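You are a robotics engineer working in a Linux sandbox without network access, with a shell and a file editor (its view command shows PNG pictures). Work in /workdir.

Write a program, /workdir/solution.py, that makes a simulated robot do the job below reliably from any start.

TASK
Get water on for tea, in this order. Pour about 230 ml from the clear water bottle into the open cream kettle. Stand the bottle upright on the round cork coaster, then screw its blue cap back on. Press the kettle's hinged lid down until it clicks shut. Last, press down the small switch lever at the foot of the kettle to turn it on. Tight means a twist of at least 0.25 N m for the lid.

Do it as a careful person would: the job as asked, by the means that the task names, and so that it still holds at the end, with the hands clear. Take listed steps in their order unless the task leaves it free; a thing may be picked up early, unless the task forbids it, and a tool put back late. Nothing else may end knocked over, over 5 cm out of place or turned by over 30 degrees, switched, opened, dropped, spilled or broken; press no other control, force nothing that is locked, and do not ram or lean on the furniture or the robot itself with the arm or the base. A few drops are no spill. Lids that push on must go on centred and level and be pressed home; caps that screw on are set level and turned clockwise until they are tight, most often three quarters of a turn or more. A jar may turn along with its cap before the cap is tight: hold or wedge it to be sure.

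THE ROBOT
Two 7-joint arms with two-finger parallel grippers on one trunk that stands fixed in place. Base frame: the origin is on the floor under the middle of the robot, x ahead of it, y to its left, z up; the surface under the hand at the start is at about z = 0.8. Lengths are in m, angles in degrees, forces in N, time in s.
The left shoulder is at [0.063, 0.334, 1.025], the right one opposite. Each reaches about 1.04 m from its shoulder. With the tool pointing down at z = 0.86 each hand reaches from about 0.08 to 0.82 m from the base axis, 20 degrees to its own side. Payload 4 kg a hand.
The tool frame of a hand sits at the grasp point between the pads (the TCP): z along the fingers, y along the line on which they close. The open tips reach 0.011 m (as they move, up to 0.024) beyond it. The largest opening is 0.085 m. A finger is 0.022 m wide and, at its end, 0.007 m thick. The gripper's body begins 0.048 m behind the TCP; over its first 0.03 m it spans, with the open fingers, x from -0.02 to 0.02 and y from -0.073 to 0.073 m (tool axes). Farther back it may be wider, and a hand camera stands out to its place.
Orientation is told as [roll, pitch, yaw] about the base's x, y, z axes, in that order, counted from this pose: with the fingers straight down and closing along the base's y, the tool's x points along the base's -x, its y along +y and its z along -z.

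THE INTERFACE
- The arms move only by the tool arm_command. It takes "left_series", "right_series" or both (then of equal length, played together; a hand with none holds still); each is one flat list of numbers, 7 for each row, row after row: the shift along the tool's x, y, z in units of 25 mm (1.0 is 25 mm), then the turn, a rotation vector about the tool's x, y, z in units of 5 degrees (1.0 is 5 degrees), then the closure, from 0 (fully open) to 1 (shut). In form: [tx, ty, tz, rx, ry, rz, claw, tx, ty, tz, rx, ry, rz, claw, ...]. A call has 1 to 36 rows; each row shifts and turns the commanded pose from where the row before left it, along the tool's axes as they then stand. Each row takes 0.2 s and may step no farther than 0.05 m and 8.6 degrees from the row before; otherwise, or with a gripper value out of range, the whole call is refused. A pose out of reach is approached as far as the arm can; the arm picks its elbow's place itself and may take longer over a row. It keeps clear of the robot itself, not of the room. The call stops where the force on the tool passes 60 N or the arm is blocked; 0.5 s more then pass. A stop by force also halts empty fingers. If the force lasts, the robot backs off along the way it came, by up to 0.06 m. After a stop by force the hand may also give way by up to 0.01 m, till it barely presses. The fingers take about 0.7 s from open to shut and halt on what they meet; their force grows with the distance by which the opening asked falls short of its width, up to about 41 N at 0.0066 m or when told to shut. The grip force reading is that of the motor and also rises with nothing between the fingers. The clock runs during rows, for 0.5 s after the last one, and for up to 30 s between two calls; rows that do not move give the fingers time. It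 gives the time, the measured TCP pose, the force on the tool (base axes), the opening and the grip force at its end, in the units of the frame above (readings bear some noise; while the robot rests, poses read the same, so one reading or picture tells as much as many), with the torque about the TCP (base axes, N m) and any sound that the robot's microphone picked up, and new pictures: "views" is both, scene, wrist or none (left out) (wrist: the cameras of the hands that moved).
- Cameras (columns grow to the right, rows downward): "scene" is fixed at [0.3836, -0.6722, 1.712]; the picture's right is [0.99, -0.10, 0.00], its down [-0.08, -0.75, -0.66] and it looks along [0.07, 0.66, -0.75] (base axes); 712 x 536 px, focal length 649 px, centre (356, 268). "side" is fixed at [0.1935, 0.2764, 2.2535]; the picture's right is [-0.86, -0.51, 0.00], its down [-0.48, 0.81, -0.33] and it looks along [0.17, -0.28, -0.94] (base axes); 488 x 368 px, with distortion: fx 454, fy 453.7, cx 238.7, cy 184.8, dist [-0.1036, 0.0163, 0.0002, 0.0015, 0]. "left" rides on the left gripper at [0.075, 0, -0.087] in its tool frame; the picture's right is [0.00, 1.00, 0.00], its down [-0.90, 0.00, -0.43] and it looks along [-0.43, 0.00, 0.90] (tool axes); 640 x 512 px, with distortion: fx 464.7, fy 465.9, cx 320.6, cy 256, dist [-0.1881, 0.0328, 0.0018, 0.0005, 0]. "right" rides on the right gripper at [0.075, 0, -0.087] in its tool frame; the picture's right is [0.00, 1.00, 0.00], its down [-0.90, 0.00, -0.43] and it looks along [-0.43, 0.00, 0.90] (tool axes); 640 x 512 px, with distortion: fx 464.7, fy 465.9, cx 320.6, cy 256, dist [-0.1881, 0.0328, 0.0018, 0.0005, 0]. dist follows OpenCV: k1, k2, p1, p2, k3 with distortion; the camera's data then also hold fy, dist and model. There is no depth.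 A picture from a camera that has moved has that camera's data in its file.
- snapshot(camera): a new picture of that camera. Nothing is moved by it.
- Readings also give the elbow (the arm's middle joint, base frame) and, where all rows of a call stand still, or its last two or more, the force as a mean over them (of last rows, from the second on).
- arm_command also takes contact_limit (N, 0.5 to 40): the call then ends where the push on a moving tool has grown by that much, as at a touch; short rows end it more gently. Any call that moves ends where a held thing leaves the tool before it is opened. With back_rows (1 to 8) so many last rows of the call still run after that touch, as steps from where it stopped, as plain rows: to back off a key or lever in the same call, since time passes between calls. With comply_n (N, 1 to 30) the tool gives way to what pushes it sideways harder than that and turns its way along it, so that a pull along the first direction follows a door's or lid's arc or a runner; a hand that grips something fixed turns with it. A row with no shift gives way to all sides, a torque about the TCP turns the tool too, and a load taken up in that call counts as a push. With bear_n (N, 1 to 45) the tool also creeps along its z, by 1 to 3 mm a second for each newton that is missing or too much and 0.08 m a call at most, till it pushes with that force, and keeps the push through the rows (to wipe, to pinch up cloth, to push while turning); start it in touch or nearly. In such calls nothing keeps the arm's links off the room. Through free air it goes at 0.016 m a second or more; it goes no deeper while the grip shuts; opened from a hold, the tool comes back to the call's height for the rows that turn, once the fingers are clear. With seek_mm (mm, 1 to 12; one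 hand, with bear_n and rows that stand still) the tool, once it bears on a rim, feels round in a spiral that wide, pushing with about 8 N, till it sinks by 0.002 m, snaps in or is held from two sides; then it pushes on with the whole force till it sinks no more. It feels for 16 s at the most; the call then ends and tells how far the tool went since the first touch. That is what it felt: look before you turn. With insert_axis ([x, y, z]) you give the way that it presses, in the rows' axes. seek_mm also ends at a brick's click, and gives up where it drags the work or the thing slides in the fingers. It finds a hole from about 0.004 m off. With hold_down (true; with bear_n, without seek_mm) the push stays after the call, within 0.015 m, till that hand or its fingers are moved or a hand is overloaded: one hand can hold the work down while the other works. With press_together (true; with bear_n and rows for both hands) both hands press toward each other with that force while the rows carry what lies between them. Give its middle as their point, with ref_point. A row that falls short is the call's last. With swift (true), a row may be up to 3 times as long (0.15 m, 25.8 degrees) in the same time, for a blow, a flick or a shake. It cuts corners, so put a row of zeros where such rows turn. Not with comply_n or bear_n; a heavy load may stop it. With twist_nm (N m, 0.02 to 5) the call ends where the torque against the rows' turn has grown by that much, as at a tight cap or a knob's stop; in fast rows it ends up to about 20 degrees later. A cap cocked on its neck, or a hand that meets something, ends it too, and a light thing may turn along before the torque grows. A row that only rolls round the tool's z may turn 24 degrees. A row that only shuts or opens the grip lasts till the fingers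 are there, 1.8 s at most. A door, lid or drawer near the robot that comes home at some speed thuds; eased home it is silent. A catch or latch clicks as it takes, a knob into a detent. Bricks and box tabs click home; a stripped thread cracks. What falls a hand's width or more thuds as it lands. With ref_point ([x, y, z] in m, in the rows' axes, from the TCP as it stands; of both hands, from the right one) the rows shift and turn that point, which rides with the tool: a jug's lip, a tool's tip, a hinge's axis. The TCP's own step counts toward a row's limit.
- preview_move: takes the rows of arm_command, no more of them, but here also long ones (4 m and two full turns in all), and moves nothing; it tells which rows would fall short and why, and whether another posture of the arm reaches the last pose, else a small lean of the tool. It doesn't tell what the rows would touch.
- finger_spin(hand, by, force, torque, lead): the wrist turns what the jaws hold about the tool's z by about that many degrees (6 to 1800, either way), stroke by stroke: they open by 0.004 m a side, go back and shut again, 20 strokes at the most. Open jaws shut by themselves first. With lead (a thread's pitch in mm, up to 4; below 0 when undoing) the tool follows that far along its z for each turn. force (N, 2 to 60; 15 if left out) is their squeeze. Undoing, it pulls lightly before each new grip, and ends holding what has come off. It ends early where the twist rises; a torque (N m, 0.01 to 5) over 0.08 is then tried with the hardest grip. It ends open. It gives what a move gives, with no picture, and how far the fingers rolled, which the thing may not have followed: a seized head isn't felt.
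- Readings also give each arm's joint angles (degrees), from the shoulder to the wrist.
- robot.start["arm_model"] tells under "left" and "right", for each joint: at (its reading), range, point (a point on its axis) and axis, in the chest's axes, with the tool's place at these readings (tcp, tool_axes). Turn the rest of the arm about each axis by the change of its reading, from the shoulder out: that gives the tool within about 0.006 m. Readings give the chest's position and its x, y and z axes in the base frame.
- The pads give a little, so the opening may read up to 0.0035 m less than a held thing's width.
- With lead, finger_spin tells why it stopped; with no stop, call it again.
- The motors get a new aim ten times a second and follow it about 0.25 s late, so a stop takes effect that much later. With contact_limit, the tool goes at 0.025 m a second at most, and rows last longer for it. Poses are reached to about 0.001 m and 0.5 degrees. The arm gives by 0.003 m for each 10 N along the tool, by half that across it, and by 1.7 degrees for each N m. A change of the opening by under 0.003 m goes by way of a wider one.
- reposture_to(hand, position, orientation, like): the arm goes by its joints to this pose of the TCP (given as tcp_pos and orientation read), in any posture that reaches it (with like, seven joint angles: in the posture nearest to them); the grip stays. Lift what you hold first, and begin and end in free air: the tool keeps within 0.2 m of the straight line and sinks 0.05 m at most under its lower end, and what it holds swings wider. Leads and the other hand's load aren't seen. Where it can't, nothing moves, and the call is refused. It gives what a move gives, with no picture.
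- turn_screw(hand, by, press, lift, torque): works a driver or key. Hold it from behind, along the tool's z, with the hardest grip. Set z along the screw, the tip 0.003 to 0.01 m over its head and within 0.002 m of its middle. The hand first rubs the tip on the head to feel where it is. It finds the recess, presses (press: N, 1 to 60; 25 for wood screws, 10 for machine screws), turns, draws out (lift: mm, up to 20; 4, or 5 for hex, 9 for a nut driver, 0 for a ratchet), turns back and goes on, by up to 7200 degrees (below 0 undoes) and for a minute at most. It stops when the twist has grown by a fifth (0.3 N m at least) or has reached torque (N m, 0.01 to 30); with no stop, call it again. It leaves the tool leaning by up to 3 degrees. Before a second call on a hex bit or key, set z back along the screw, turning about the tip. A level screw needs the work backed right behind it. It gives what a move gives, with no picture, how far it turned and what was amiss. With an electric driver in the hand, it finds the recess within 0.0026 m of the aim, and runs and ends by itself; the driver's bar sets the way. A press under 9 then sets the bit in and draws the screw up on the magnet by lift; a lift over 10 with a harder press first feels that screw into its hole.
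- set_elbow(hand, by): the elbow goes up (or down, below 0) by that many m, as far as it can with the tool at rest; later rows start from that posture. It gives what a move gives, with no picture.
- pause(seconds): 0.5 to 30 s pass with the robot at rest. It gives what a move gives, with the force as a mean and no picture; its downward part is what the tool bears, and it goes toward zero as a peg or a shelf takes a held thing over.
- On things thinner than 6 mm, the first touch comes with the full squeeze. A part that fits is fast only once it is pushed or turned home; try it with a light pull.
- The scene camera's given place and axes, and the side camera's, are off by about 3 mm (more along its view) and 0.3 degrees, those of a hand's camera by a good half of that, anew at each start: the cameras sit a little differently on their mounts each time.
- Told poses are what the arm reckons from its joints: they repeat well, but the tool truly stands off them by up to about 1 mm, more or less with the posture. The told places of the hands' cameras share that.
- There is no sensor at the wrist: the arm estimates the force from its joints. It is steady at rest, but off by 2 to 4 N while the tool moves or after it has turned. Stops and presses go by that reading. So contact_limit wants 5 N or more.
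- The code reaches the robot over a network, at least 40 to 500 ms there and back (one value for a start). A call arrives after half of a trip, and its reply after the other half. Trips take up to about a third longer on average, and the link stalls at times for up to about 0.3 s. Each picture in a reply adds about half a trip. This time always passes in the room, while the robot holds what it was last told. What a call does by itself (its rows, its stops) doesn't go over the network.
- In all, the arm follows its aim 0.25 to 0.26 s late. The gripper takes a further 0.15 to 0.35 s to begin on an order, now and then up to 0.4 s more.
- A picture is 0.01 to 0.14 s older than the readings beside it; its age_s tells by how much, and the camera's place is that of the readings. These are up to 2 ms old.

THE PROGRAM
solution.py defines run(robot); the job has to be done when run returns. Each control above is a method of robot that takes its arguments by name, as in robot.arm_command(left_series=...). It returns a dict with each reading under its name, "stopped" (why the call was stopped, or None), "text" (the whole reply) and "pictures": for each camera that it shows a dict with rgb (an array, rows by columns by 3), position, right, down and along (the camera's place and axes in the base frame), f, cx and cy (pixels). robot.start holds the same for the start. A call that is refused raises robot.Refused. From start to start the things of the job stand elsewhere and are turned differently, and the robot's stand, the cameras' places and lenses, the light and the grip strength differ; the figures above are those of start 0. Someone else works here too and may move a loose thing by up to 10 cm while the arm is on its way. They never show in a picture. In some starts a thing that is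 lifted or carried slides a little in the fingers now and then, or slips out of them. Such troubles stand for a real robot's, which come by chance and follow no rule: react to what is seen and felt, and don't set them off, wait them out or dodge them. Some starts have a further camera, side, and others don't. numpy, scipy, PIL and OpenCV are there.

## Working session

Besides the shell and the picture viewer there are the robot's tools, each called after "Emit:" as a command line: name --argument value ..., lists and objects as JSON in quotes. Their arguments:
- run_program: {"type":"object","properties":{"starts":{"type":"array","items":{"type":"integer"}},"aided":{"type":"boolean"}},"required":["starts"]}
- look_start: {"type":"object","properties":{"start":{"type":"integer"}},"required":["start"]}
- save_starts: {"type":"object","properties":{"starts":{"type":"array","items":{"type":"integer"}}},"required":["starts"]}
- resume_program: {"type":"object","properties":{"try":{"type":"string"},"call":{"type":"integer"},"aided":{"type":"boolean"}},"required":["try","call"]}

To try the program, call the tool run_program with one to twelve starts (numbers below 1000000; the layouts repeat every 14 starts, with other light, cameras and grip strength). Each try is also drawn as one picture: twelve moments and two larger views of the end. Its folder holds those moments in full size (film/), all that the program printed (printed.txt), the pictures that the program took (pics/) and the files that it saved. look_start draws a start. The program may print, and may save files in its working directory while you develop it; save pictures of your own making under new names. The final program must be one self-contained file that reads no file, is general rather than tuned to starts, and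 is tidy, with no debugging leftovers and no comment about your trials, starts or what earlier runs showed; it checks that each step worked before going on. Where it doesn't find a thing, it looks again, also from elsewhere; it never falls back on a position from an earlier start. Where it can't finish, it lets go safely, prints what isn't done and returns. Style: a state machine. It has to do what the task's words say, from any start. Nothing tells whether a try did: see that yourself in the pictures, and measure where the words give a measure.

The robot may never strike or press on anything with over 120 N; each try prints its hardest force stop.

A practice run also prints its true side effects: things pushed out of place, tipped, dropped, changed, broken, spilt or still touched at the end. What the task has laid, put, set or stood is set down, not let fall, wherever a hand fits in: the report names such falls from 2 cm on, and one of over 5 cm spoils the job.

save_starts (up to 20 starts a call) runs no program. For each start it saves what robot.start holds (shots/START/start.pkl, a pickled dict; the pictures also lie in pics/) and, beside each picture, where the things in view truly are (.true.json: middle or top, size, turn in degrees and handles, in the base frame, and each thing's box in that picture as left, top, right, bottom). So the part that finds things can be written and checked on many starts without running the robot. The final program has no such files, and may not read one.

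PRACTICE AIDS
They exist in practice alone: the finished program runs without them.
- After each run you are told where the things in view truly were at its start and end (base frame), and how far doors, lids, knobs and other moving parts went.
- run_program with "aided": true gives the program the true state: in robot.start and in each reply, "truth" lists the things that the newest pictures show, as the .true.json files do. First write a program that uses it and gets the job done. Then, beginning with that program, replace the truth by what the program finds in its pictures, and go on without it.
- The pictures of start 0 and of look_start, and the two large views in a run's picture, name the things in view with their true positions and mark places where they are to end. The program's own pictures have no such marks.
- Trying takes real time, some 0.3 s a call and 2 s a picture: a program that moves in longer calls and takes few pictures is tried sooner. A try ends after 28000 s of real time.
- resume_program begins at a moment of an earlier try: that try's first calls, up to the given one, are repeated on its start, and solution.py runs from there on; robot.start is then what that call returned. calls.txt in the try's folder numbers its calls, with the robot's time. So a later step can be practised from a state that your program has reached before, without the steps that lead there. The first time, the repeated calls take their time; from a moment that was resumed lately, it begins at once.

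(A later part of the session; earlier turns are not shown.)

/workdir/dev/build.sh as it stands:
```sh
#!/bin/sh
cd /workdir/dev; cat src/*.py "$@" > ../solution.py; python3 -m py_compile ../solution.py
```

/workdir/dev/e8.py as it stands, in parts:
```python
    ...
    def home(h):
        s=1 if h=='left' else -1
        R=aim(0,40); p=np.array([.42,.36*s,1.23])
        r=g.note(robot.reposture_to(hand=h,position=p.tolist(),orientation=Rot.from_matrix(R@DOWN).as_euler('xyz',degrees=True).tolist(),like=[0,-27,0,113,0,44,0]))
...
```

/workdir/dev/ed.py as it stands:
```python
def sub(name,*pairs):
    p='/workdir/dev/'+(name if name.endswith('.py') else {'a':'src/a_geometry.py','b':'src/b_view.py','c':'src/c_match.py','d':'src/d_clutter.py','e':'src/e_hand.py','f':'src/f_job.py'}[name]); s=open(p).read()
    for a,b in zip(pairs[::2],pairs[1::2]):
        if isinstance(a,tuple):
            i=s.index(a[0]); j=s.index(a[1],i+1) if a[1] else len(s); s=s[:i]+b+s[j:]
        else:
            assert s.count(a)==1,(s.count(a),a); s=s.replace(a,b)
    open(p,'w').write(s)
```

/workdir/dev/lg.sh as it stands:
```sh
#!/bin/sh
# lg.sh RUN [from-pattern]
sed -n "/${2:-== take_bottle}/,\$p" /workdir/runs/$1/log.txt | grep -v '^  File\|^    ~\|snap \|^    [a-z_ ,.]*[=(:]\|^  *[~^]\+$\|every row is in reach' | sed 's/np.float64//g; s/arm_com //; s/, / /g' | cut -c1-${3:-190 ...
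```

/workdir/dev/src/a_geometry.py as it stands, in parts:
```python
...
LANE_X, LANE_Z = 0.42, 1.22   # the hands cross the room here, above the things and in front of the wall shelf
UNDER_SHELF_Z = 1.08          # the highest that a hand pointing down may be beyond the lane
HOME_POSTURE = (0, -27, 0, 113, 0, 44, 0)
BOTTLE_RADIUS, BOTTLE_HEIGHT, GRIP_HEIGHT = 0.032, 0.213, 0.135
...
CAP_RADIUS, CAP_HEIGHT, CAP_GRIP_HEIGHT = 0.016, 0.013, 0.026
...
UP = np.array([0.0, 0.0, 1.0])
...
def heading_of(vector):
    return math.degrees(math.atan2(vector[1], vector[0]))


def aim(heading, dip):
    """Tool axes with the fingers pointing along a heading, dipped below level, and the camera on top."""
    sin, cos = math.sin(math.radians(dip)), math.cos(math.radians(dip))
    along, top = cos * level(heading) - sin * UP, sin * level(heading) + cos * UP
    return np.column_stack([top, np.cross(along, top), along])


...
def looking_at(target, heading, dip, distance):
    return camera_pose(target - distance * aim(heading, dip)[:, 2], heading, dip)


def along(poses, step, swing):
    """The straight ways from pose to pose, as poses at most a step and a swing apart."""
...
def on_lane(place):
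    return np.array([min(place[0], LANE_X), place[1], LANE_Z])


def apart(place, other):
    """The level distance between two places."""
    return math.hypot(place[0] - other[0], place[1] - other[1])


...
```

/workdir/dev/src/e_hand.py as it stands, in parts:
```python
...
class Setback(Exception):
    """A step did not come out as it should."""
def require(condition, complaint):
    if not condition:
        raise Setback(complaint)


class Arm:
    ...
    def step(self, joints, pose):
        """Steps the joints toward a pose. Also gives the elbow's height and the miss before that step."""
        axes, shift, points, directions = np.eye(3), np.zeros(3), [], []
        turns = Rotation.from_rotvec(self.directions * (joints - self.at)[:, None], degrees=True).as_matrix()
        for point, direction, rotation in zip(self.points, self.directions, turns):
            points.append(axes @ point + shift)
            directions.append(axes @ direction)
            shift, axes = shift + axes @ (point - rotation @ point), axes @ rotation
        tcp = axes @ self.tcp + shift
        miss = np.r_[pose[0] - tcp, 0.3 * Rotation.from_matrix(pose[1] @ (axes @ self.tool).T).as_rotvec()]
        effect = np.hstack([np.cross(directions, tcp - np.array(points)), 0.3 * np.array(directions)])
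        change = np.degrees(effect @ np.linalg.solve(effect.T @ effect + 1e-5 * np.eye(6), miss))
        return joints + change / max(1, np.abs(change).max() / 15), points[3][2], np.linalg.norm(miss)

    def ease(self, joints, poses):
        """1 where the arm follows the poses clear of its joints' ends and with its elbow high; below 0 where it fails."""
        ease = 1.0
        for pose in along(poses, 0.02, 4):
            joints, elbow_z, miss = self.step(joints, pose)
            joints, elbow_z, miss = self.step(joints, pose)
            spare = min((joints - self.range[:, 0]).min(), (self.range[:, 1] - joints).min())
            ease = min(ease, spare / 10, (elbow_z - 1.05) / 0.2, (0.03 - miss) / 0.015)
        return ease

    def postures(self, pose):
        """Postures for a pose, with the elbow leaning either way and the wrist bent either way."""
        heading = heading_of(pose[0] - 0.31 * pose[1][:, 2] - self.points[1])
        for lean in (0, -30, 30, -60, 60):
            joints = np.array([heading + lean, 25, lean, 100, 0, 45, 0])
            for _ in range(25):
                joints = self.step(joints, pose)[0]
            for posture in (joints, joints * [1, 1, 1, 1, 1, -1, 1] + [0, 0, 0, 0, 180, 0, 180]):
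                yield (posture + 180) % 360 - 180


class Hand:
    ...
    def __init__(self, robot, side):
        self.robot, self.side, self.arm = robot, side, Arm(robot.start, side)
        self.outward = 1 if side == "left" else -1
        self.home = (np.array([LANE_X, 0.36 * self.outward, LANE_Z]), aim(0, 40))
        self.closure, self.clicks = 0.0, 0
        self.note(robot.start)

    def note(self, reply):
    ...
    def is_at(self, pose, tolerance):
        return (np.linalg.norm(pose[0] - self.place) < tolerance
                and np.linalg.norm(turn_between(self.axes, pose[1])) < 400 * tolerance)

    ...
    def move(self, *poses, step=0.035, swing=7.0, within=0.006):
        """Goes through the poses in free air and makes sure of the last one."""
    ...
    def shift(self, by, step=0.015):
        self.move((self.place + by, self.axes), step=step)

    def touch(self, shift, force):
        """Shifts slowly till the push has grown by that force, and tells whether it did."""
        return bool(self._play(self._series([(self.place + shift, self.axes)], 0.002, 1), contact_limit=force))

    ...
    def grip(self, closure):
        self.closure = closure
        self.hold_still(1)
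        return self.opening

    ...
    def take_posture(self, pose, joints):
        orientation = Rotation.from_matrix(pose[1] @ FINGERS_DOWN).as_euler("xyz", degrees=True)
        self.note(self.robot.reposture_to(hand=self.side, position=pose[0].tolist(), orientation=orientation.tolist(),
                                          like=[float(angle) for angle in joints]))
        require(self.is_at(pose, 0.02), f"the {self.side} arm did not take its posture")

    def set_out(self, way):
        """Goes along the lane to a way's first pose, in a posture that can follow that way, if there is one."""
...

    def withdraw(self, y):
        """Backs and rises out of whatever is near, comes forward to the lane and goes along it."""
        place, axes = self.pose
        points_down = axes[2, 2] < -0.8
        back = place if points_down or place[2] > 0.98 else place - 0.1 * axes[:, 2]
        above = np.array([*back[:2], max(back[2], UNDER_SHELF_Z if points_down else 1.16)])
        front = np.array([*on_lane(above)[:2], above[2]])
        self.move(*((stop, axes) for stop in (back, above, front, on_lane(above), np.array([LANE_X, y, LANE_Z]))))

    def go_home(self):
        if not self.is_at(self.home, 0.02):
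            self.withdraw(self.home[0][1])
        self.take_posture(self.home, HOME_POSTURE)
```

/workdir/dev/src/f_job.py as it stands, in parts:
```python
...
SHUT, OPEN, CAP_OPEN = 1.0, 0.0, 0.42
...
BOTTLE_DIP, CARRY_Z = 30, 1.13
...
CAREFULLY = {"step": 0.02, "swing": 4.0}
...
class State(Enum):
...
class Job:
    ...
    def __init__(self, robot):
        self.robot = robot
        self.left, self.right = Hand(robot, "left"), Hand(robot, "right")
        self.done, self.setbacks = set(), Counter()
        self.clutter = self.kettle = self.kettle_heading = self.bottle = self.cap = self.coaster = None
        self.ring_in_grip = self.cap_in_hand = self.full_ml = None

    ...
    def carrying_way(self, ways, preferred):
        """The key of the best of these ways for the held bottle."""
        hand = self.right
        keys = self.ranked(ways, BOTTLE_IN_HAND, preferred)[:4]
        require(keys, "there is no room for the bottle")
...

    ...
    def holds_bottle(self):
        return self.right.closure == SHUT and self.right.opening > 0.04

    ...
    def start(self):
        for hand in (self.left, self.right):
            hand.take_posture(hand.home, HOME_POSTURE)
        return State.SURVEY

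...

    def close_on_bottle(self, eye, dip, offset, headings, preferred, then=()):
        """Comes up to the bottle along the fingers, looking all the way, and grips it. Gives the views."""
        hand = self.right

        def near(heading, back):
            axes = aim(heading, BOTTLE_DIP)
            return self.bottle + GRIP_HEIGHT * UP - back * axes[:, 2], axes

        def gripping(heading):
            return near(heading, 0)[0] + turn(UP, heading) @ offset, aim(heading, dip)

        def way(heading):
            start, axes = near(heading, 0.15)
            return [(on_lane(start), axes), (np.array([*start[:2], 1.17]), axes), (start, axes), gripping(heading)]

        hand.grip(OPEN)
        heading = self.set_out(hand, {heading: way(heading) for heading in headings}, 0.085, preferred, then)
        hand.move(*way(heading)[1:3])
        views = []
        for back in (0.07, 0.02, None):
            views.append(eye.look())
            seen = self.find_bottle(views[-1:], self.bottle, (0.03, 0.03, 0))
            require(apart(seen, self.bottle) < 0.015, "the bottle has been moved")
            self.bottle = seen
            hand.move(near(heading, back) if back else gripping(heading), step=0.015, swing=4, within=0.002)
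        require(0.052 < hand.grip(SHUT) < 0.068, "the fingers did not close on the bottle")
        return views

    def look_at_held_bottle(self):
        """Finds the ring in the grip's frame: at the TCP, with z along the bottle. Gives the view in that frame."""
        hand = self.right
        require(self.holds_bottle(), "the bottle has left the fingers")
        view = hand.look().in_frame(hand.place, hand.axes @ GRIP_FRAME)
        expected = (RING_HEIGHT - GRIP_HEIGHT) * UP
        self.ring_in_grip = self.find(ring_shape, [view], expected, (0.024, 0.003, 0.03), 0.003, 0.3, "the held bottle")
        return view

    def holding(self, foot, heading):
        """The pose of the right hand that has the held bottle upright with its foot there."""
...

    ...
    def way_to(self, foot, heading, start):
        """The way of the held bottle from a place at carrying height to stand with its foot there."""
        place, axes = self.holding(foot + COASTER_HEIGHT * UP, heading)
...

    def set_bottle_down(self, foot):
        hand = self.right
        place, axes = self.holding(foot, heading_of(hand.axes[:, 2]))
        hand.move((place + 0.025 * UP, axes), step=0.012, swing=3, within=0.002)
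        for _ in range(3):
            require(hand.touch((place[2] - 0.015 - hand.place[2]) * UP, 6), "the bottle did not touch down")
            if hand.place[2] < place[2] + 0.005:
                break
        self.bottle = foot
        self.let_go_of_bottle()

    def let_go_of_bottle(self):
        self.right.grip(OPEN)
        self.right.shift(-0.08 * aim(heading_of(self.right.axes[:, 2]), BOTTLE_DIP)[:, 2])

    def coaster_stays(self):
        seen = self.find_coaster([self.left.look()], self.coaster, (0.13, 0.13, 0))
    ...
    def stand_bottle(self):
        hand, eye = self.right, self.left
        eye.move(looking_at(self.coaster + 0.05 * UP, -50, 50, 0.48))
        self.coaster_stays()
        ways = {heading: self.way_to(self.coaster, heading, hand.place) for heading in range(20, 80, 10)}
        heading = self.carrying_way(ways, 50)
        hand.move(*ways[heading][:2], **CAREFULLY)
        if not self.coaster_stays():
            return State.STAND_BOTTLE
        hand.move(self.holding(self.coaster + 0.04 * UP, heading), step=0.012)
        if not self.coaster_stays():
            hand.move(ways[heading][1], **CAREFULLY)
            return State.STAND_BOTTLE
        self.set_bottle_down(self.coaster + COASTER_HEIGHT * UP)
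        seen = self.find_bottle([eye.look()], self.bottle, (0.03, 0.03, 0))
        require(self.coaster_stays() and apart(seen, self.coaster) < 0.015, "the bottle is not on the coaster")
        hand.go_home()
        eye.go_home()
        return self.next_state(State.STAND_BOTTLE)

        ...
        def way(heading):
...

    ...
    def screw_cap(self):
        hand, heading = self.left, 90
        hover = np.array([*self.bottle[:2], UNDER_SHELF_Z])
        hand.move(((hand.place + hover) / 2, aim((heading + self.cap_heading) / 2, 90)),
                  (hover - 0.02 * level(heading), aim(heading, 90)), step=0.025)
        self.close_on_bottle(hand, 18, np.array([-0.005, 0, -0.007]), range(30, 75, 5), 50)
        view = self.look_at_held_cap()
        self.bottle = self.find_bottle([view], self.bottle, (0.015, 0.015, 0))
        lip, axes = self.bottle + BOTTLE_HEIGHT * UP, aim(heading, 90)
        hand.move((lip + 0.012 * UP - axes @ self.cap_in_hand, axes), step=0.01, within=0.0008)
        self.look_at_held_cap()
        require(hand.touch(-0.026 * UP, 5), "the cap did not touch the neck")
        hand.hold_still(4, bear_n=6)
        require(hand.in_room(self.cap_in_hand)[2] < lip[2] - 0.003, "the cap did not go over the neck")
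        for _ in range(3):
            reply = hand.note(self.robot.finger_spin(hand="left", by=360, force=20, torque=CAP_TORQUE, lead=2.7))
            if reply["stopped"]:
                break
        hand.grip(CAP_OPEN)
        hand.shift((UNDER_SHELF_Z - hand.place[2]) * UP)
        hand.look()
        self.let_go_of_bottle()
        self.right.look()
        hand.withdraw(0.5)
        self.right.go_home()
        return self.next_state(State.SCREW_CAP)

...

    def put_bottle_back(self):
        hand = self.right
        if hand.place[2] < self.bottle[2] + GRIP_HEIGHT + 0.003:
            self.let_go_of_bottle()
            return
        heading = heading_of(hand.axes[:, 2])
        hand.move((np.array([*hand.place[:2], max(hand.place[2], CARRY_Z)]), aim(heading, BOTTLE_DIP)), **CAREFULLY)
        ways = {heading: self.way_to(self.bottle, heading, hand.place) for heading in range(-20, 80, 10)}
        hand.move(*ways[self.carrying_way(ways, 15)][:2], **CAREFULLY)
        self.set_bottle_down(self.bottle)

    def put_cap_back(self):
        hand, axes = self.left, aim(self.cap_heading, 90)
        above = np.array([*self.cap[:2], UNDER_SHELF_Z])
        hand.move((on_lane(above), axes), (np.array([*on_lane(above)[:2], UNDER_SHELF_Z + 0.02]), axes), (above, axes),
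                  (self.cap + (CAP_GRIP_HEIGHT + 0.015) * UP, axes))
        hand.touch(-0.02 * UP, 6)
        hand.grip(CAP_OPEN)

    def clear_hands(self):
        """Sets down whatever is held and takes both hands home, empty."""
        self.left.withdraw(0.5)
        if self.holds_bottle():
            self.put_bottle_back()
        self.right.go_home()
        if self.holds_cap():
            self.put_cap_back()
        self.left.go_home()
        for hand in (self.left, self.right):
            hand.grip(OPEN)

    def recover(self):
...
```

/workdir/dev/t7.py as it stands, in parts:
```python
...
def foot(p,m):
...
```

View /workdir/v/a.png

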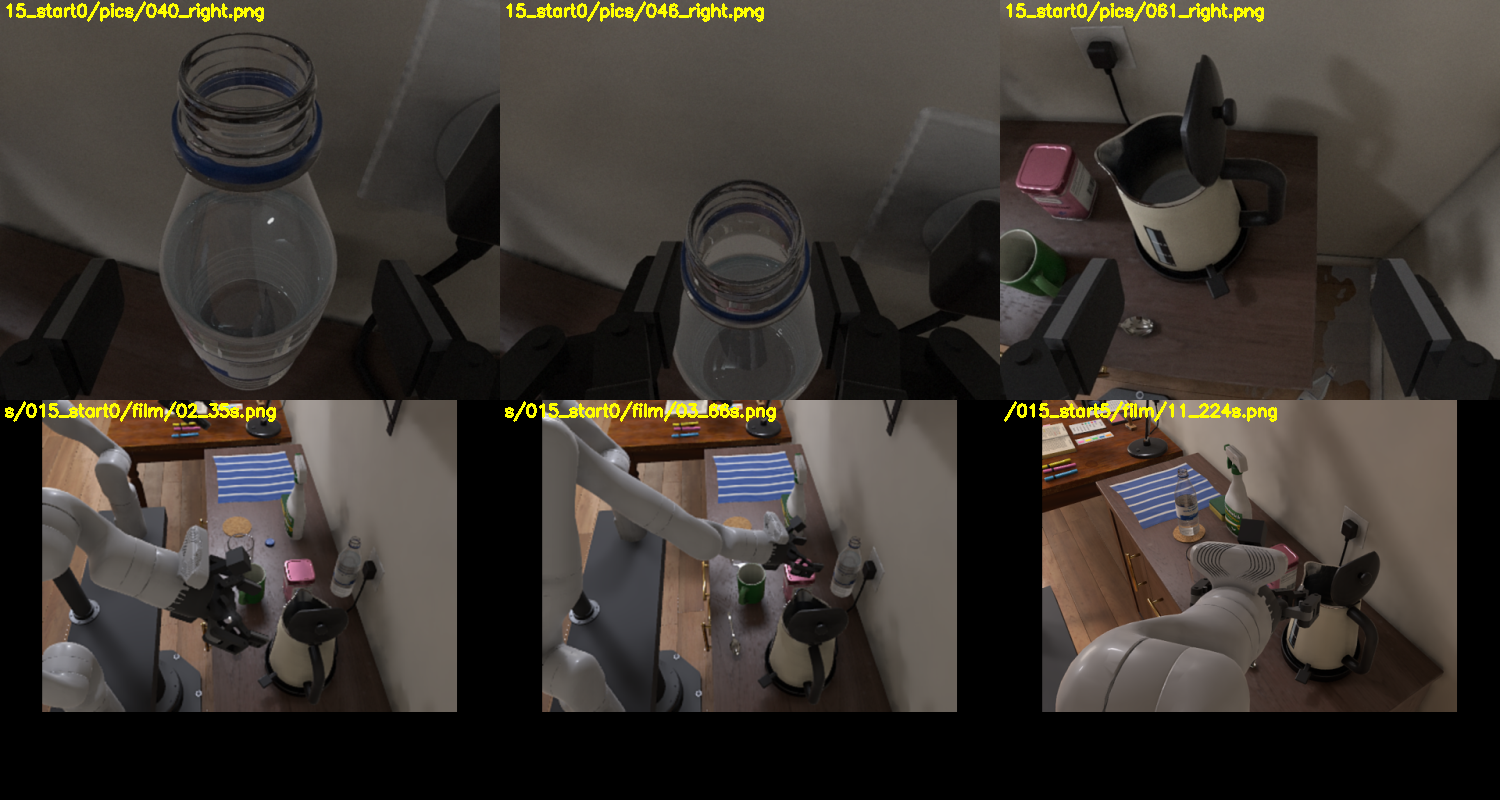

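```bash
cd /workdir; dev/lg.sh 015_start5 '== take_bottle' 150 | grep ' r t \|==\|ranked' | cut -c1-120 | sed -n '1,32p'; dev/lg.sh 015_start5 '== recover' 150 | sed -n '1,5p'; ls -la --time-style=full-iso runs/015_start5/{solution.py,log.txt,film.png} runs/015_start0/{solution.py,log.txt,film.png} runs/014_start5/{solution.py,log.txt,film.png}| cut -c30-; uptime
```

```text
== take_bottle after call 24 cpu 17
25 r t 51.8 [0.4199 -0.3596 1.221] w 0.0852 q [2 -27 7 113 -2 44 7] F [0.5 0.3 4.0]  
    ranked [(0 10) (-5 11) (5 7) (10 4) (15 2)]
26 repostu r t 60.0 [0.4203 0.1695 1.2203] w 0.0852 q [80 27 1 67 -121 -78 92] F [3.0 0.8 5.2]  
27 r t 63.2 [0.6738 0.1691 1.011] w 0.0852 q [60 50 9 65 -116 -45 84] F [2.8 0.5 3.2]  
29 r t 65.2 [0.7409 0.1687 0.9694] w 0.0852 q [54 58 8 54 -119 -42 89] F [2.3 0.3 2.7]  
31 r t 66.8 [0.7837 0.1681 0.9449] w 0.0852 q [50 64 6 46 -119 -41 93] F [2.9 0.1 3.8]  
33 r t 68.0 [0.8018 0.1687 0.9348] w 0.0852 q [48 67 5 41 -120 -42 96] F [2.7 1.9 3.1]  
34 r t 70.0 [0.8022 0.169 0.9363] w 0.0583 q [48 67 4 40 -120 -42 97] F [2.4 0.2 6.7]  
35 r t 71.5 [0.7981 0.1697 0.9639] w 0.0583 q [48 65 3 40 -120 -44 99] F [1.9 0.3 -0.5]  
37 r t 75.3 [0.6728 0.1699 1.1311] w 0.0583 q [55 44 0 52 -122 -56 103] F [2.5 0.6 0.9]  
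== pour after call 38 cpu 18
    ranked [(-25 18) (-35 26) (-15 10) (-5 2)]
39 r t 78.2 [0.7229 0.0052 1.1348] w 0.0583 q [49 63 8 13 -127 -94 104] F [0.7 1.1 -0.2]  
41 r t 83.7 [0.6874 -0.0717 1.1025] w 0.0583 q [59 26 30 100 -93 -23 -8] F [2.2 0.9 -1.0]  
42 r t 91.4 [0.6913 -0.0641 1.1022] w 0.0583 q [49 27 18 109 -48 -33 -68] F [2.1 1.6 0.4]  
43 r t 93.2 [0.6919 -0.0632 1.1037] w 0.0583 q [47 27 16 110 -44 -36 -74] F [1.0 0.6 -0.6]  
44 pause r t 109.7 [0.6918 -0.0631 1.1039] w 0.0583 q [47 27 16 110 -44 -36 -74] F [1.6 0.3 0.6] {'seconds': 16} 
45 r t 115.6 [0.723 0.004 1.1341] w 0.0583 q [49 63 11 13 -130 -94 104] F [1.5 0.3 2.8]  
46 pause r t 117.2 [0.7227 0.0046 1.1349] w 0.0583 q [49 63 11 13 -130 -94 104] F [1.5 -0.3 1.9] {'seconds': 1} 
== stand_bottle after call 47 cpu 19
    ranked [(50 71) (40 76) (60 64) (30 77) (70 52)]
50 r t 129.0 [0.578 0.3626 1.1287] w 0.0581 q [46 45 -23 55 -129 -28 140] F [3.0 1.3 2.8]  
51 r t 130.1 [0.5879 0.4002 1.1286] w 0.0581 q [47 52 -29 43 -131 -33 149] F [2.4 0.8 2.3]  
53 r t 133.3 [0.5857 0.3998 0.9787] w 0.0581 q [53 56 -8 59 -120 -11 123] F [1.4 1.7 1.5]  
55 r t 134.9 [0.5865 0.3998 0.9664] w 0.0581 q [54 56 -3 60 -119 -8 118] F [2.8 1.3 2.5]  
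56 r t 138.4 [0.5859 0.3992 0.9485] w 0.0583 q [57 57 3 61 -118 -4 113] F [-0.3 -0.6 -0.1] {'contact_limit': 6} ["stoppe
57 r t 140.1 [0.5856 0.399 0.9483] w 0.0583 q [57 57 3 61 -117 -4 112] F [-1.8 2.3 0.9] {'contact_limit': 6} ["stopped i
58 r t 141.9 [0.5858 0.3994 0.948] w 0.0581 q [57 58 2 61 -116 -4 112] F [1.1 -0.8 1.7] {'contact_limit': 6} ["stopped i
59 r t 143.2 [0.5859 0.3994 0.9477] w 0.0852 q [57 58 2 61 -116 -4 112] F [1.4 0.2 -0.1]  
60 r t 145.0 [0.5418 0.3466 0.9877] w 0.0852 q [70 47 24 79 -122 8 106] F [1.4 -0.9 0.9]  
63 r t 155.8 [0.4179 -0.3598 1.221] w 0.0852 q [86 2 144 105 -58 99 110] F [1.3 -0.8 0.8]  
== recover after call 93 cpu 20
94 l t 201.9 [0.4201 0.498 1.2207] w 0.0312 q [-4 14 31 59 -8 108 -58] F [-1.4 -0.3 -0.1]  
95 r t 207.8 [0.419 -0.1785 1.2207] w 0.0852 q [-84 46 -140 117 51 44 -26] F [1.9 -2.0 1.3]  ['the right upper arm leant on something up to 39 N' 'har
!! SETBACK recover the right hand was stopped: stopped in row 19 (right hand): the arm was blocked (upper arm on something outside); the commanded pos
== recover after call 95 cpu 20
256 1970-01-01 00:00:00.000000000 +0000 runs/014_start5/film.png
906 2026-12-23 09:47:18.212970513 +0000 runs/014_start5/log.txt
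387 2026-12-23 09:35:09.722553734 +0000 runs/014_start5/solution.py
174 1970-01-01 00:00:00.000000000 +0000 runs/015_start0/film.png
317 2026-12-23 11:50:07.217652860 +0000 runs/015_start0/log.txt
776 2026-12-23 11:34:16.343208831 +0000 runs/015_start0/solution.py
214 1970-01-01 00:00:00.000000000 +0000 runs/015_start5/film.png
852 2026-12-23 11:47:30.393890039 +0000 runs/015_start5/log.txt
776 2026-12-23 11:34:21.982147286 +0000 runs/015_start5/solution.py
 11:53:30 up  5:53,  0 users,  load average: 0.00, 0.06, 0.08
```

View /workdir/runs/015_start5/film.png

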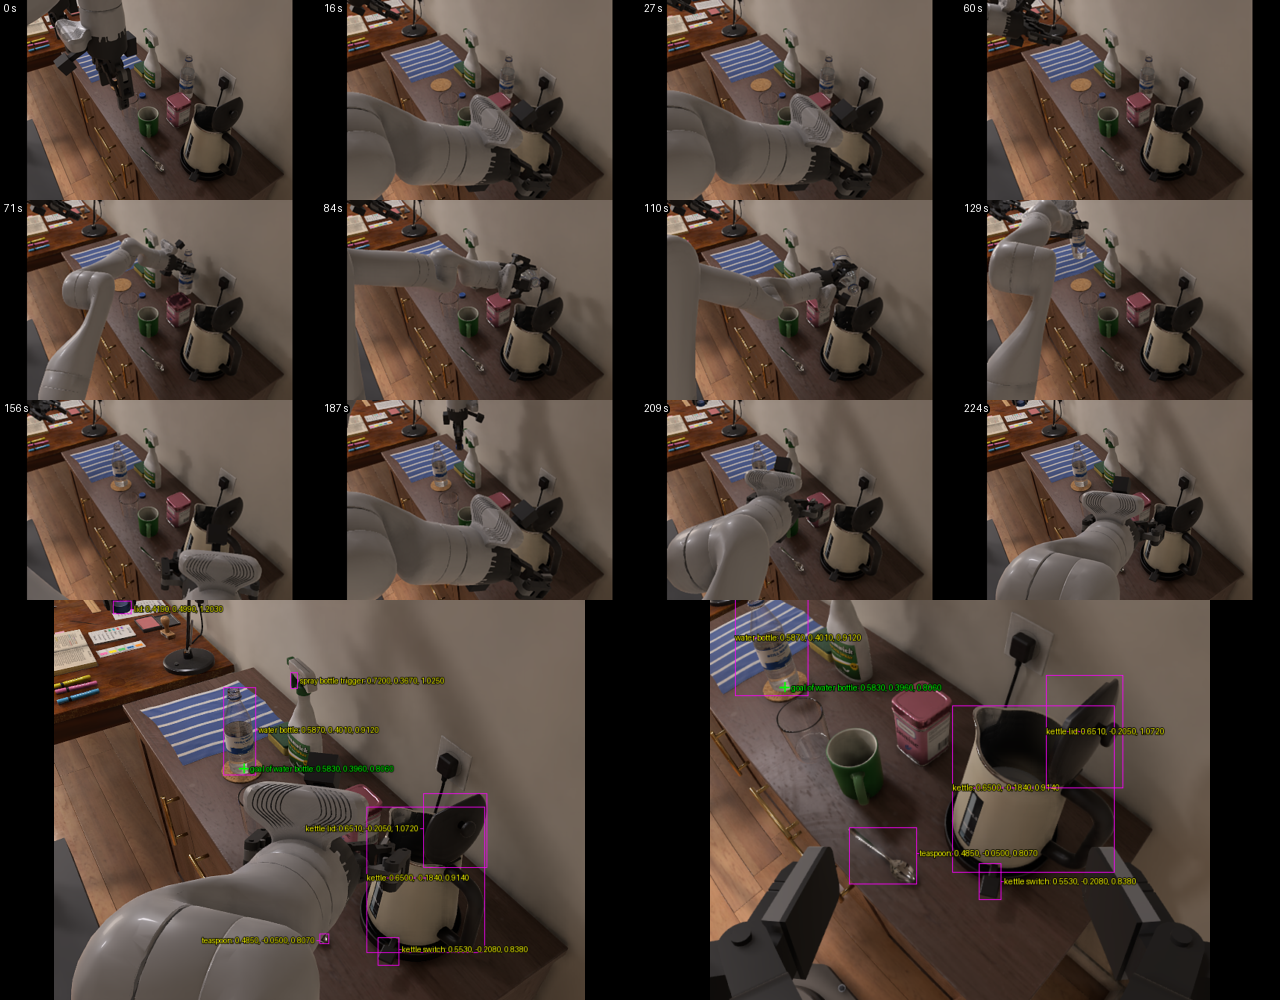

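```bash
cd /workdir/dev; grep 'TRUTH water\|look_at_held_b' ../runs/015_start5/log.txt | cut -c1-110 | head -14; python3 - <<'E'
from ed import sub
sub('e','''        """Steps the joints toward a pose. Also gives the elbow's height and the miss before that step."""''','''        """Steps the joints toward a pose. Also gives the elbow's place and the miss before that step."""''',
'points[3][2], np.linalg.norm(miss)','points[3], np.linalg.norm(miss)',
('    def ease(','    def postures'),'''    def ease(self, joints, poses):
        """1 where the arm follows the poses off its joints' ends, elbow high and not far out; below 0 where it fails."""
        ease = 1.0
        for pose in along(poses, 0.02, 4):
            joints, elbow, miss = self.step(self.step(joints, pose)[0], pose)
            spare = min((joints - self.range[:, 0]).min(), (self.range[:, 1] - joints).min())
            ease = min(ease, spare / 10, (elbow[2] - 1.05) / 0.2, (0.56 - abs(elbow[1])) / 0.08, (0.03 - miss) / 0.015)
        return ease

''',
'''        self.home = (np.array([LANE_X, 0.36 * self.outward, LANE_Z]), aim(0, 40))
''','''        self.home = (np.array([LANE_X, 0.09 + 0.45 * self.outward, LANE_Z]), aim(15 + 15 * self.outward, 40))
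''',
('    def withdraw(',None),'''    def withdraw(self):
        """Backs and rises out of whatever is near and comes forward to the lane."""
        place, axes = self.pose
        points_down = axes[2, 2] < -0.8
        back = place if points_down or place[2] > 1.02 else place - 0.12 * axes[:, 2]
        above = np.array([*back[:2], max(back[2], UNDER_SHELF_Z if points_down else 1.16)])
        front = np.array([*on_lane(above)[:2], above[2]])
        self.move(*((stop, axes) for stop in (back, above, front, on_lane(above))))

    def go_home(self):
        """Leaves the long way to the arm's own planner, from farther along the lane if it finds none."""
        if not self.is_at(self.home, 0.02):
            self.withdraw()
        for _ in range(4):
            with contextlib.suppress(self.robot.Refused):
                return self.take_posture(self.home, HOME_POSTURE)
            self.shift(np.clip(self.home[0] - self.place, -0.1, 0.1), step=0.03)
            self.note(self.robot.set_elbow(hand=self.side, by=0.2))
        raise Setback(f"the {self.side} arm has no way home")
''')
sub('f','''        for hand in (self.left, self.right):
            hand.take_posture(hand.home, HOME_POSTURE)
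''','''        self.left.go_home()
        self.right.go_home()
''',
'return self.right.closure == SHUT and self.right.opening > 0.04','return self.right.closure == SHUT and self.right.opening > 0.015',
('    def close_on_bottle(','        def near('),'''    def close_on_bottle(self, eye, dip, offset, headings, preferred, then=()):
        """The right hand comes up to the bottle and grips it, while a hand watches it. Gives that hand's views."""
        hand = self.right
        aside = np.zeros(3) if eye is hand else np.array([0, -0.22, 0])

''',
"return [(on_lane(start), axes), (np.array([*start[:2], 1.17]), axes), (start, axes), gripping(heading)]",
"return [(on_lane(start) + aside, axes), (start + 0.1 * UP, axes), (start, axes), gripping(heading)]",
'''        require(0.052 < hand.grip(SHUT) < 0.068, "the fingers did not close on the bottle")
''','''        self.grip_width = hand.grip(SHUT)
        require(0.052 < self.grip_width < 0.068, "the fingers did not close on the bottle")
''',
'self.ring_in_grip = self.cap_in_hand = self.full_ml = None','self.grip_width = self.ring_in_grip = self.cap_in_hand = self.cap_heading = self.full_ml = None',
'''        require(self.holds_bottle(), "the bottle has left the fingers")
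''','''        require(hand.opening > self.grip_width - 0.008, "the bottle has slipped")
''',
('    def set_bottle_down(','    def let_go_of_bottle'),'''    def set_bottle_down(self, foot):
        """Feels for the support from a height that allows for the bottle having slid down in the fingers."""
        hand = self.right
        slid = np.interp(self.grip_width - hand.opening, [0, 0.015, 0.03], [0, 0.035, 0.06])
        place, axes = foot + (GRIP_HEIGHT + slid) * UP, aim(heading_of(hand.axes[:, 2]), BOTTLE_DIP)
        if hand.place[2] > place[2] + 0.03:
            hand.move((place + 0.025 * UP, axes), step=0.012, swing=3, within=0.002)
        for _ in range(4):
            before = hand.place[2]
            require(hand.touch((foot[2] + GRIP_HEIGHT - 0.02 - before) * UP, 6), "the bottle did not touch down")
            if hand.place[2] > before - 0.002:
                break
        self.bottle = np.array([*hand.place[:2], foot[2]])
        self.let_go_of_bottle()

''',
'''        eye.move(looking_at(self.coaster + 0.05 * UP, -50, 50, 0.48))
''','''        require(eye.set_out([looking_at(self.coaster + 0.05 * UP, -50, 50, 0.48)]), "the left hand cannot watch the coaster")
''',
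'''        hand.move(self.holding(self.coaster + 0.04 * UP, heading), step=0.012)
''','''        require(hand.opening > self.grip_width - 0.015, "the bottle has slipped")
        hand.move(self.holding(self.coaster + 0.07 * UP, heading), step=0.012)
''',
'''        hand.withdraw(0.5)
        self.right.go_home()
''','''        hand.go_home()
        self.right.go_home()
''',
('    def put_bottle_back(','    def put_cap_back'),'''    def put_bottle_back(self):
        hand = self.right
        if apart(hand.place, self.bottle) > 0.025:
            upright = aim(heading_of(hand.axes[:, 2]), BOTTLE_DIP)
            hand.move((np.array([*hand.place[:2], max(hand.place[2], CARRY_Z)]), upright), **CAREFULLY)
            ways = {heading: self.way_to(self.bottle, heading, hand.place) for heading in range(-20, 80, 10)}
            hand.move(*ways[self.carrying_way(ways, 15)][:2], **CAREFULLY)
        self.set_bottle_down(self.bottle)

''',
'''        self.left.withdraw(0.5)
''','''        self.left.go_home()
''',
'''        hand.move((on_lane(above), axes), (np.array([*on_lane(above)[:2], UNDER_SHELF_Z + 0.02]), axes), (above, axes),
                  (self.cap + (CAP_GRIP_HEIGHT + 0.015) * UP, axes))
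''','''        way = [(on_lane(above), axes), (np.array([*on_lane(above)[:2], UNDER_SHELF_Z + 0.02]), axes), (above, axes),
               (self.cap + (CAP_GRIP_HEIGHT + 0.015) * UP, axes)]
        require(hand.set_out(way), "the left hand has no way back")
        hand.move(*way[1:])
''')
sub('f','''        self.left.go_home()
        self.right.go_home()
        return State.SURVEY
''','''        self.left.go_home(withdraw=False)
        self.right.go_home(withdraw=False)
        return State.SURVEY
''')
sub('e','def go_home(self):','def go_home(self, withdraw=True):','if not self.is_at(self.home, 0.02):','if withdraw and not self.is_at(self.home, 0.02):')
E
./build.sh dbg.py
```

```text
      TRUTH water bottle [0.802, 0.168, 0.906] -> [0.798, 0.17, 0.934] 0
    look_at_held_bottle [ 2.8875  1.0125 61.5625]
      TRUTH water bottle [0.798, 0.17, 0.934] -> [0.673, 0.169, 1.101] 0
    look_at_held_bottle [ 1.075   0.9375 63.1375]
      TRUTH water bottle [0.673, 0.169, 1.101] -> [0.723, 0.005, 1.105] 0
    look_at_held_bottle [ 0.3625  1.125  63.5125]
    look_at_held_bottle [-0.025   0.7375 63.8   ]
      TRUTH water bottle [0.723, 0.004, 1.105] -> [0.587, 0.399, 1.094] 3
      TRUTH water bottle [0.587, 0.399, 1.094] -> [0.585, 0.398, 0.944] 3
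      TRUTH water bottle [0.585, 0.398, 0.944] -> [0.587, 0.401, 0.912] 0
```

Emit:
run_program --starts '[14,15,16,17,18,19]' --aided true

```text
start 14: the program ran to its end; ended at 486 s after 207 calls; force stops 0; side effects: none; picture: runs/016_start14/film.png
truly, at the start (base frame, m): water bottle middle [0.716, -0.034, 0.906], turned 76.0 degrees; kettle middle [0.55, -0.283, 0.914], turned -90.0 degrees; coaster top [0.428, 0.259, 0.806], turned 89.0 degrees; kettle lid middle [0.551, -0.305, 1.072], turned to 82.0 degrees (shut 0.0, open 82.0); kettle switch middle [0.453, -0.307, 0.838], turned to 0.0 degrees (shut 0.0, open 14.0); spray bottle trigger middle [0.62, 0.267, 1.025], turned to -0.0 degrees (shut 0.0, open 20.0); lid middle [0.58, -0.04, 0.907], turned -90.0 degrees; mug middle [0.44, -0.04, 0.847], turned -120.0 degrees; tumbler middle [0.43, 0.1, 0.846], turned -90.0 degrees; teaspoon middle [0.385, -0.15, 0.807], turned -85.0 degrees; tea tin middle [0.58, -0.04, 0.856], turned -90.0 degrees; spray bottle middle [0.62, 0.23, 0.935], turned -90.0 degrees
truly, at the end (base frame, m): water bottle middle [0.718, -0.029, 0.906], turned 147.0 degrees; kettle middle [0.55, -0.283, 0.914], turned -90.0 degrees; coaster top [0.428, 0.259, 0.806], turned 89.0 degrees; kettle lid middle [0.551, -0.305, 1.072], turned to 81.8 degrees (shut 0.0, open 82.0); kettle switch middle [0.453, -0.307, 0.838], turned to 0.0 degrees (shut 0.0, open 14.0); spray bottle trigger middle [0.62, 0.267, 1.025], turned to -0.0 degrees (shut 0.0, open 20.0); dish cloth middle [0.521, 0.539, 0.801], its own corners [[0.36, 0.692, 0.801], [0.368, 0.389, 0.802], [0.672, 0.392, 0.801], [0.664, 0.694, 0.803]], 100% lying open; kettle base middle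 [0.55, -0.252, 0.811], turned -90.0 degrees; hymnal middle [0.613, 0.338, 1.57], turned -90.0 degrees; daily readings book middle [0.618, 0.364, 1.582], turned -90.0 degrees
truly, parts that move: kettle lid turns from 0 (shut) to 82 (open) degrees: 82 at the start, 81.8 to 82 on the way, 81.8 at the end; kettle switch turns from 0 (shut) to 14 (open) degrees: 0 at the start, 0 to 0 on the way, 0 at the end; spray bottle trigger turns from 0 (shut) to 20 (open) degrees: -0 at the start, -0 to -0 on the way, -0 at the end
stand_bottle: the left hand cannot watch the coaster
stand_bottle: the left hand cannot watch the coaster
stand_bottle: the left hand cannot watch the coaster
stand_bottle: the left hand cannot watch the coaster
Not done: stand the bottle on the coaster; screw the cap on; shut the lid; switch the kettle on

start 15: the program ran to its end; ended at 983 s after 424 calls; force stops 0; side effects: none; picture: runs/016_start15/film.png
truly, at the start (base frame, m): water bottle middle [0.773, 0.127, 0.906], turned -108.0 degrees; kettle middle [0.65, -0.234, 0.914], turned -90.0 degrees; coaster top [0.476, 0.31, 0.806], turned -93.0 degrees; kettle lid middle [0.65, -0.255, 1.072], turned to 82.0 degrees (shut 0.0, open 82.0); kettle switch middle [0.553, -0.258, 0.838], turned to 0.0 degrees (shut 0.0, open 14.0); tumbler middle [0.53, 0.15, 0.846], turned -90.0 degrees; teaspoon middle [0.485, -0.1, 0.807], turned -85.0 degrees; mug middle [0.54, 0.01, 0.847], turned -120.0 degrees
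truly, at the end (base frame, m): water bottle middle [0.47, 0.318, 0.912], turned -73.0 degrees; kettle middle [0.65, -0.234, 0.914], turned -90.0 degrees; coaster top [0.475, 0.315, 0.806], turned -92.0 degrees; kettle lid middle [0.65, -0.255, 1.072], turned to 81.8 degrees (shut 0.0, open 82.0); kettle switch middle [0.553, -0.258, 0.838], turned to 0.0 degrees (shut 0.0, open 14.0); lid middle [0.47, 0.318, 1.016], turned -72.0 degrees; spray bottle trigger middle [0.72, 0.317, 1.025], turned to -0.0 degrees (shut 0.0, open 20.0)
truly, parts that move: kettle lid turns from 0 (shut) to 82 (open) degrees: 82 at the start, 81.8 to 82 on the way, 81.8 at the end; kettle switch turns from 0 (shut) to 14 (open) degrees: 0 at the start, 0 to 0 on the way, 0 at the end; spray bottle trigger turns from 0 (shut) to 20 (open) degrees: -0 at the start, -0 to -0 on the way, -0 at the end; top sideboard drawer slides from 0 (shut) to 308 (open) mm: 0 at the start, 0 to 0 on the way, 0 at the end
screw_cap: the cap did not go over the neck
screw_cap: the cap did not go over the neck
screw_cap: the cap did not go over the neck
shut_lid: the right hand has no way to the lid
shut_lid: the right hand has no way to the lid
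shut_lid: the right hand has no way to the lid
shut_lid: the right hand has no way to the lid
Not done: shut the lid; switch the kettle on

start 16: the program ran to its end; ended at 477 s after 207 calls; force stops 0; side effects: none; picture: runs/016_start16/film.png
truly, at the start (base frame, m): water bottle middle [0.669, 0.131, 0.906], turned 5.0 degrees; kettle middle [0.55, -0.233, 0.914], turned -90.0 degrees; coaster top [0.408, 0.293, 0.806], turned -109.0 degrees; kettle lid middle [0.551, -0.255, 1.072], turned to 82.0 degrees (shut 0.0, open 82.0); kettle switch middle [0.453, -0.257, 0.838], turned to 0.0 degrees (shut 0.0, open 14.0); lid middle [0.58, 0.01, 0.907], turned -90.0 degrees; mug middle [0.44, 0.01, 0.847], turned -120.0 degrees; tumbler middle [0.43, 0.15, 0.846], turned -90.0 degrees; teaspoon middle [0.385, -0.1, 0.807], turned -85.0 degrees; tea tin middle [0.58, 0.01, 0.856], turned -90.0 degrees
truly, at the end (base frame, m): water bottle middle [0.686, 0.127, 0.906], turned -18.0 degrees; kettle middle [0.55, -0.233, 0.914], turned -90.0 degrees; coaster top [0.408, 0.293, 0.806], turned -109.0 degrees; kettle lid middle [0.551, -0.255, 1.072], turned to 81.8 degrees (shut 0.0, open 82.0); kettle switch middle [0.453, -0.257, 0.838], turned to 0.0 degrees (shut 0.0, open 14.0); hymnal middle [0.613, 0.388, 1.57], turned -90.0 degrees; daily readings book middle [0.618, 0.414, 1.582], turned -90.0 degrees; bookend middle [0.62, 0.328, 1.56], turned -90.0 degrees; dish cloth middle [0.521, 0.589, 0.801], its own corners [[0.36, 0.742, 0.801], [0.368, 0.439, 0.802], [0.672, 0.442, 0.801], [0.664, 0.744, 0.803]], 100% lying open; first commentary volume middle [0.633, 0.523, 1.602], turned -90.0 degrees; word studies book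 middle [0.628, 0.446, 1.595], turned -90.0 degrees; second commentary volume middle [0.633, 0.487, 1.602], turned -90.0 degrees
truly, parts that move: kettle lid turns from 0 (shut) to 82 (open) degrees: 82 at the start, 81.8 to 82 on the way, 81.8 at the end; kettle switch turns from 0 (shut) to 14 (open) degrees: 0 at the start, 0 to 0 on the way, 0 at the end; spray bottle trigger turns from 0 (shut) to 20 (open) degrees: -0 at the start, -0 to -0 on the way, -0 at the end; top sideboard drawer slides from 0 (shut) to 308 (open) mm: 0 at the start, 0 to 0 on the way, 0 at the end
stand_bottle: the left hand cannot watch the coaster
stand_bottle: the left hand cannot watch the coaster
stand_bottle: the left hand cannot watch the coaster
stand_bottle: the left hand cannot watch the coaster
Not done: stand the bottle on the coaster; screw the cap on; shut the lid; switch the kettle on

start 17: the program ran to its end; ended at 464 s after 207 calls; force stops 0; side effects: none; picture: runs/016_start17/film.png
truly, at the start (base frame, m): water bottle middle [0.701, 0.12, 0.906], turned 88.0 degrees; kettle middle [0.65, -0.284, 0.914], turned -90.0 degrees; coaster top [0.525, 0.263, 0.806], turned -25.0 degrees; kettle lid middle [0.65, -0.305, 1.072], turned to 82.0 degrees (shut 0.0, open 82.0); kettle switch middle [0.553, -0.308, 0.838], turned to 0.0 degrees (shut 0.0, open 14.0); tumbler middle [0.53, 0.1, 0.846], turned -90.0 degrees; mug middle [0.54, -0.04, 0.847], turned -120.0 degrees; teaspoon middle [0.485, -0.15, 0.807], turned -85.0 degrees; spray bottle trigger middle [0.72, 0.267, 1.025], turned to -0.0 degrees (shut 0.0, open 20.0)
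truly, at the end (base frame, m): water bottle middle [0.708, 0.115, 0.906], turned 64.0 degrees; kettle middle [0.65, -0.284, 0.914], turned -90.0 degrees; coaster top [0.525, 0.263, 0.806], turned -25.0 degrees; kettle lid middle [0.65, -0.305, 1.072], turned to 81.8 degrees (shut 0.0, open 82.0); kettle switch middle [0.553, -0.308, 0.838], turned to 0.0 degrees (shut 0.0, open 14.0); bookend middle [0.72, 0.616, 1.56], turned -90.0 degrees
truly, parts that move: kettle lid turns from 0 (shut) to 82 (open) degrees: 82 at the start, 81.8 to 82 on the way, 81.8 at the end; kettle switch turns from 0 (shut) to 14 (open) degrees: 0 at the start, 0 to 0 on the way, 0 at the end; spray bottle trigger turns from 0 (shut) to 20 (open) degrees: -0 at the start, -0 to -0 on the way, -0 at the end
stand_bottle: the left hand cannot watch the coaster
stand_bottle: the left hand cannot watch the coaster
stand_bottle: the left hand cannot watch the coaster
stand_bottle: the left hand cannot watch the coaster
Not done: stand the bottle on the coaster; screw the cap on; shut the lid; switch the kettle on

start 18: the program ran to its end; ended at 474 s after 207 calls; force stops 0; side effects: none; picture: runs/016_start18/film.png
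truly, at the start (base frame, m): water bottle middle [0.702, 0.113, 0.906], turned -32.0 degrees; kettle middle [0.6, -0.234, 0.914], turned -90.0 degrees; coaster top [0.447, 0.356, 0.806], turned -84.0 degrees; kettle lid middle [0.6, -0.255, 1.072], turned to 82.0 degrees (shut 0.0, open 82.0); kettle switch middle [0.503, -0.258, 0.838], turned to 0.0 degrees (shut 0.0, open 14.0); tumbler middle [0.48, 0.15, 0.846], turned -90.0 degrees; spray bottle trigger middle [0.67, 0.317, 1.025], turned to -0.0 degrees (shut 0.0, open 20.0); mug middle [0.49, 0.01, 0.847], turned -120.0 degrees; teaspoon middle [0.435, -0.1, 0.807], turned -85.0 degrees; lid middle [0.63, 0.01, 0.907], turned -90.0 degrees
truly, at the end (base frame, m): water bottle middle [0.703, 0.112, 0.906], turned -50.0 degrees; kettle middle [0.6, -0.234, 0.914], turned -90.0 degrees; coaster top [0.447, 0.356, 0.806], turned -84.0 degrees; kettle lid middle [0.6, -0.255, 1.072], turned to 81.8 degrees (shut 0.0, open 82.0); kettle switch middle [0.503, -0.258, 0.838], turned to 0.0 degrees (shut 0.0, open 14.0); dish cloth middle [0.571, 0.589, 0.801], its own corners [[0.41, 0.742, 0.801], [0.418, 0.439, 0.802], [0.722, 0.442, 0.801], [0.714, 0.744, 0.803]], 100% lying open
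truly, parts that move: kettle lid turns from 0 (shut) to 82 (open) degrees: 82 at the start, 81.8 to 82 on the way, 81.8 at the end; kettle switch turns from 0 (shut) to 14 (open) degrees: 0 at the start, 0 to 0 on the way, 0 at the end; spray bottle trigger turns from 0 (shut) to 20 (open) degrees: -0 at the start, -0 to -0 on the way, -0 at the end; top sideboard drawer slides from 0 (shut) to 308 (open) mm: 0 at the start, 0 to 0 on the way, 0 at the end
stand_bottle: the left hand cannot watch the coaster
stand_bottle: the left hand cannot watch the coaster
stand_bottle: the left hand cannot watch the coaster
stand_bottle: the left hand cannot watch the coaster
Not done: stand the bottle on the coaster; screw the cap on; shut the lid; switch the kettle on

start 19: the program ran to its end; ended at 760 s after 301 calls; force stops 0; side effects: none; picture: runs/016_start19/film.png
truly, at the start (base frame, m): water bottle middle [0.802, 0.168, 0.906], turned -47.0 degrees; kettle middle [0.65, -0.184, 0.914], turned -90.0 degrees; coaster top [0.583, 0.396, 0.806], turned 22.0 degrees; kettle lid middle [0.651, -0.205, 1.072], turned to 82.0 degrees (shut 0.0, open 82.0); kettle switch middle [0.553, -0.208, 0.838], turned to 0.0 degrees (shut 0.0, open 14.0); teaspoon middle [0.485, -0.05, 0.807], turned -85.0 degrees
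truly, at the end (base frame, m): water bottle middle [0.803, 0.169, 0.906], turned -71.0 degrees; kettle middle [0.65, -0.184, 0.914], turned -90.0 degrees; coaster top [0.583, 0.396, 0.806], turned 22.0 degrees; kettle lid middle [0.651, -0.205, 1.072], turned to 81.8 degrees (shut 0.0, open 82.0); kettle switch middle [0.553, -0.208, 0.838], turned to 0.0 degrees (shut 0.0, open 14.0)
truly, parts that move: kettle lid turns from 0 (shut) to 82 (open) degrees: 82 at the start, 81.8 to 82 on the way, 81.8 at the end; kettle switch turns from 0 (shut) to 14 (open) degrees: 0 at the start, 0 to 0 on the way, 0 at the end; spray bottle trigger turns from 0 (shut) to 20 (open) degrees: -0 at the start, -0 to -0 on the way, -0 at the end
stand_bottle: the left hand cannot watch the coaster
stand_bottle: the left hand cannot watch the coaster
take_bottle: the right hand fell short of its aim
take_bottle: the right hand fell short of its aim
stand_bottle: the left hand cannot watch the coaster
stand_bottle: the left hand cannot watch the coaster
Not done: stand the bottle on the coaster; screw the cap on; shut the lid; switch the kettle on
```

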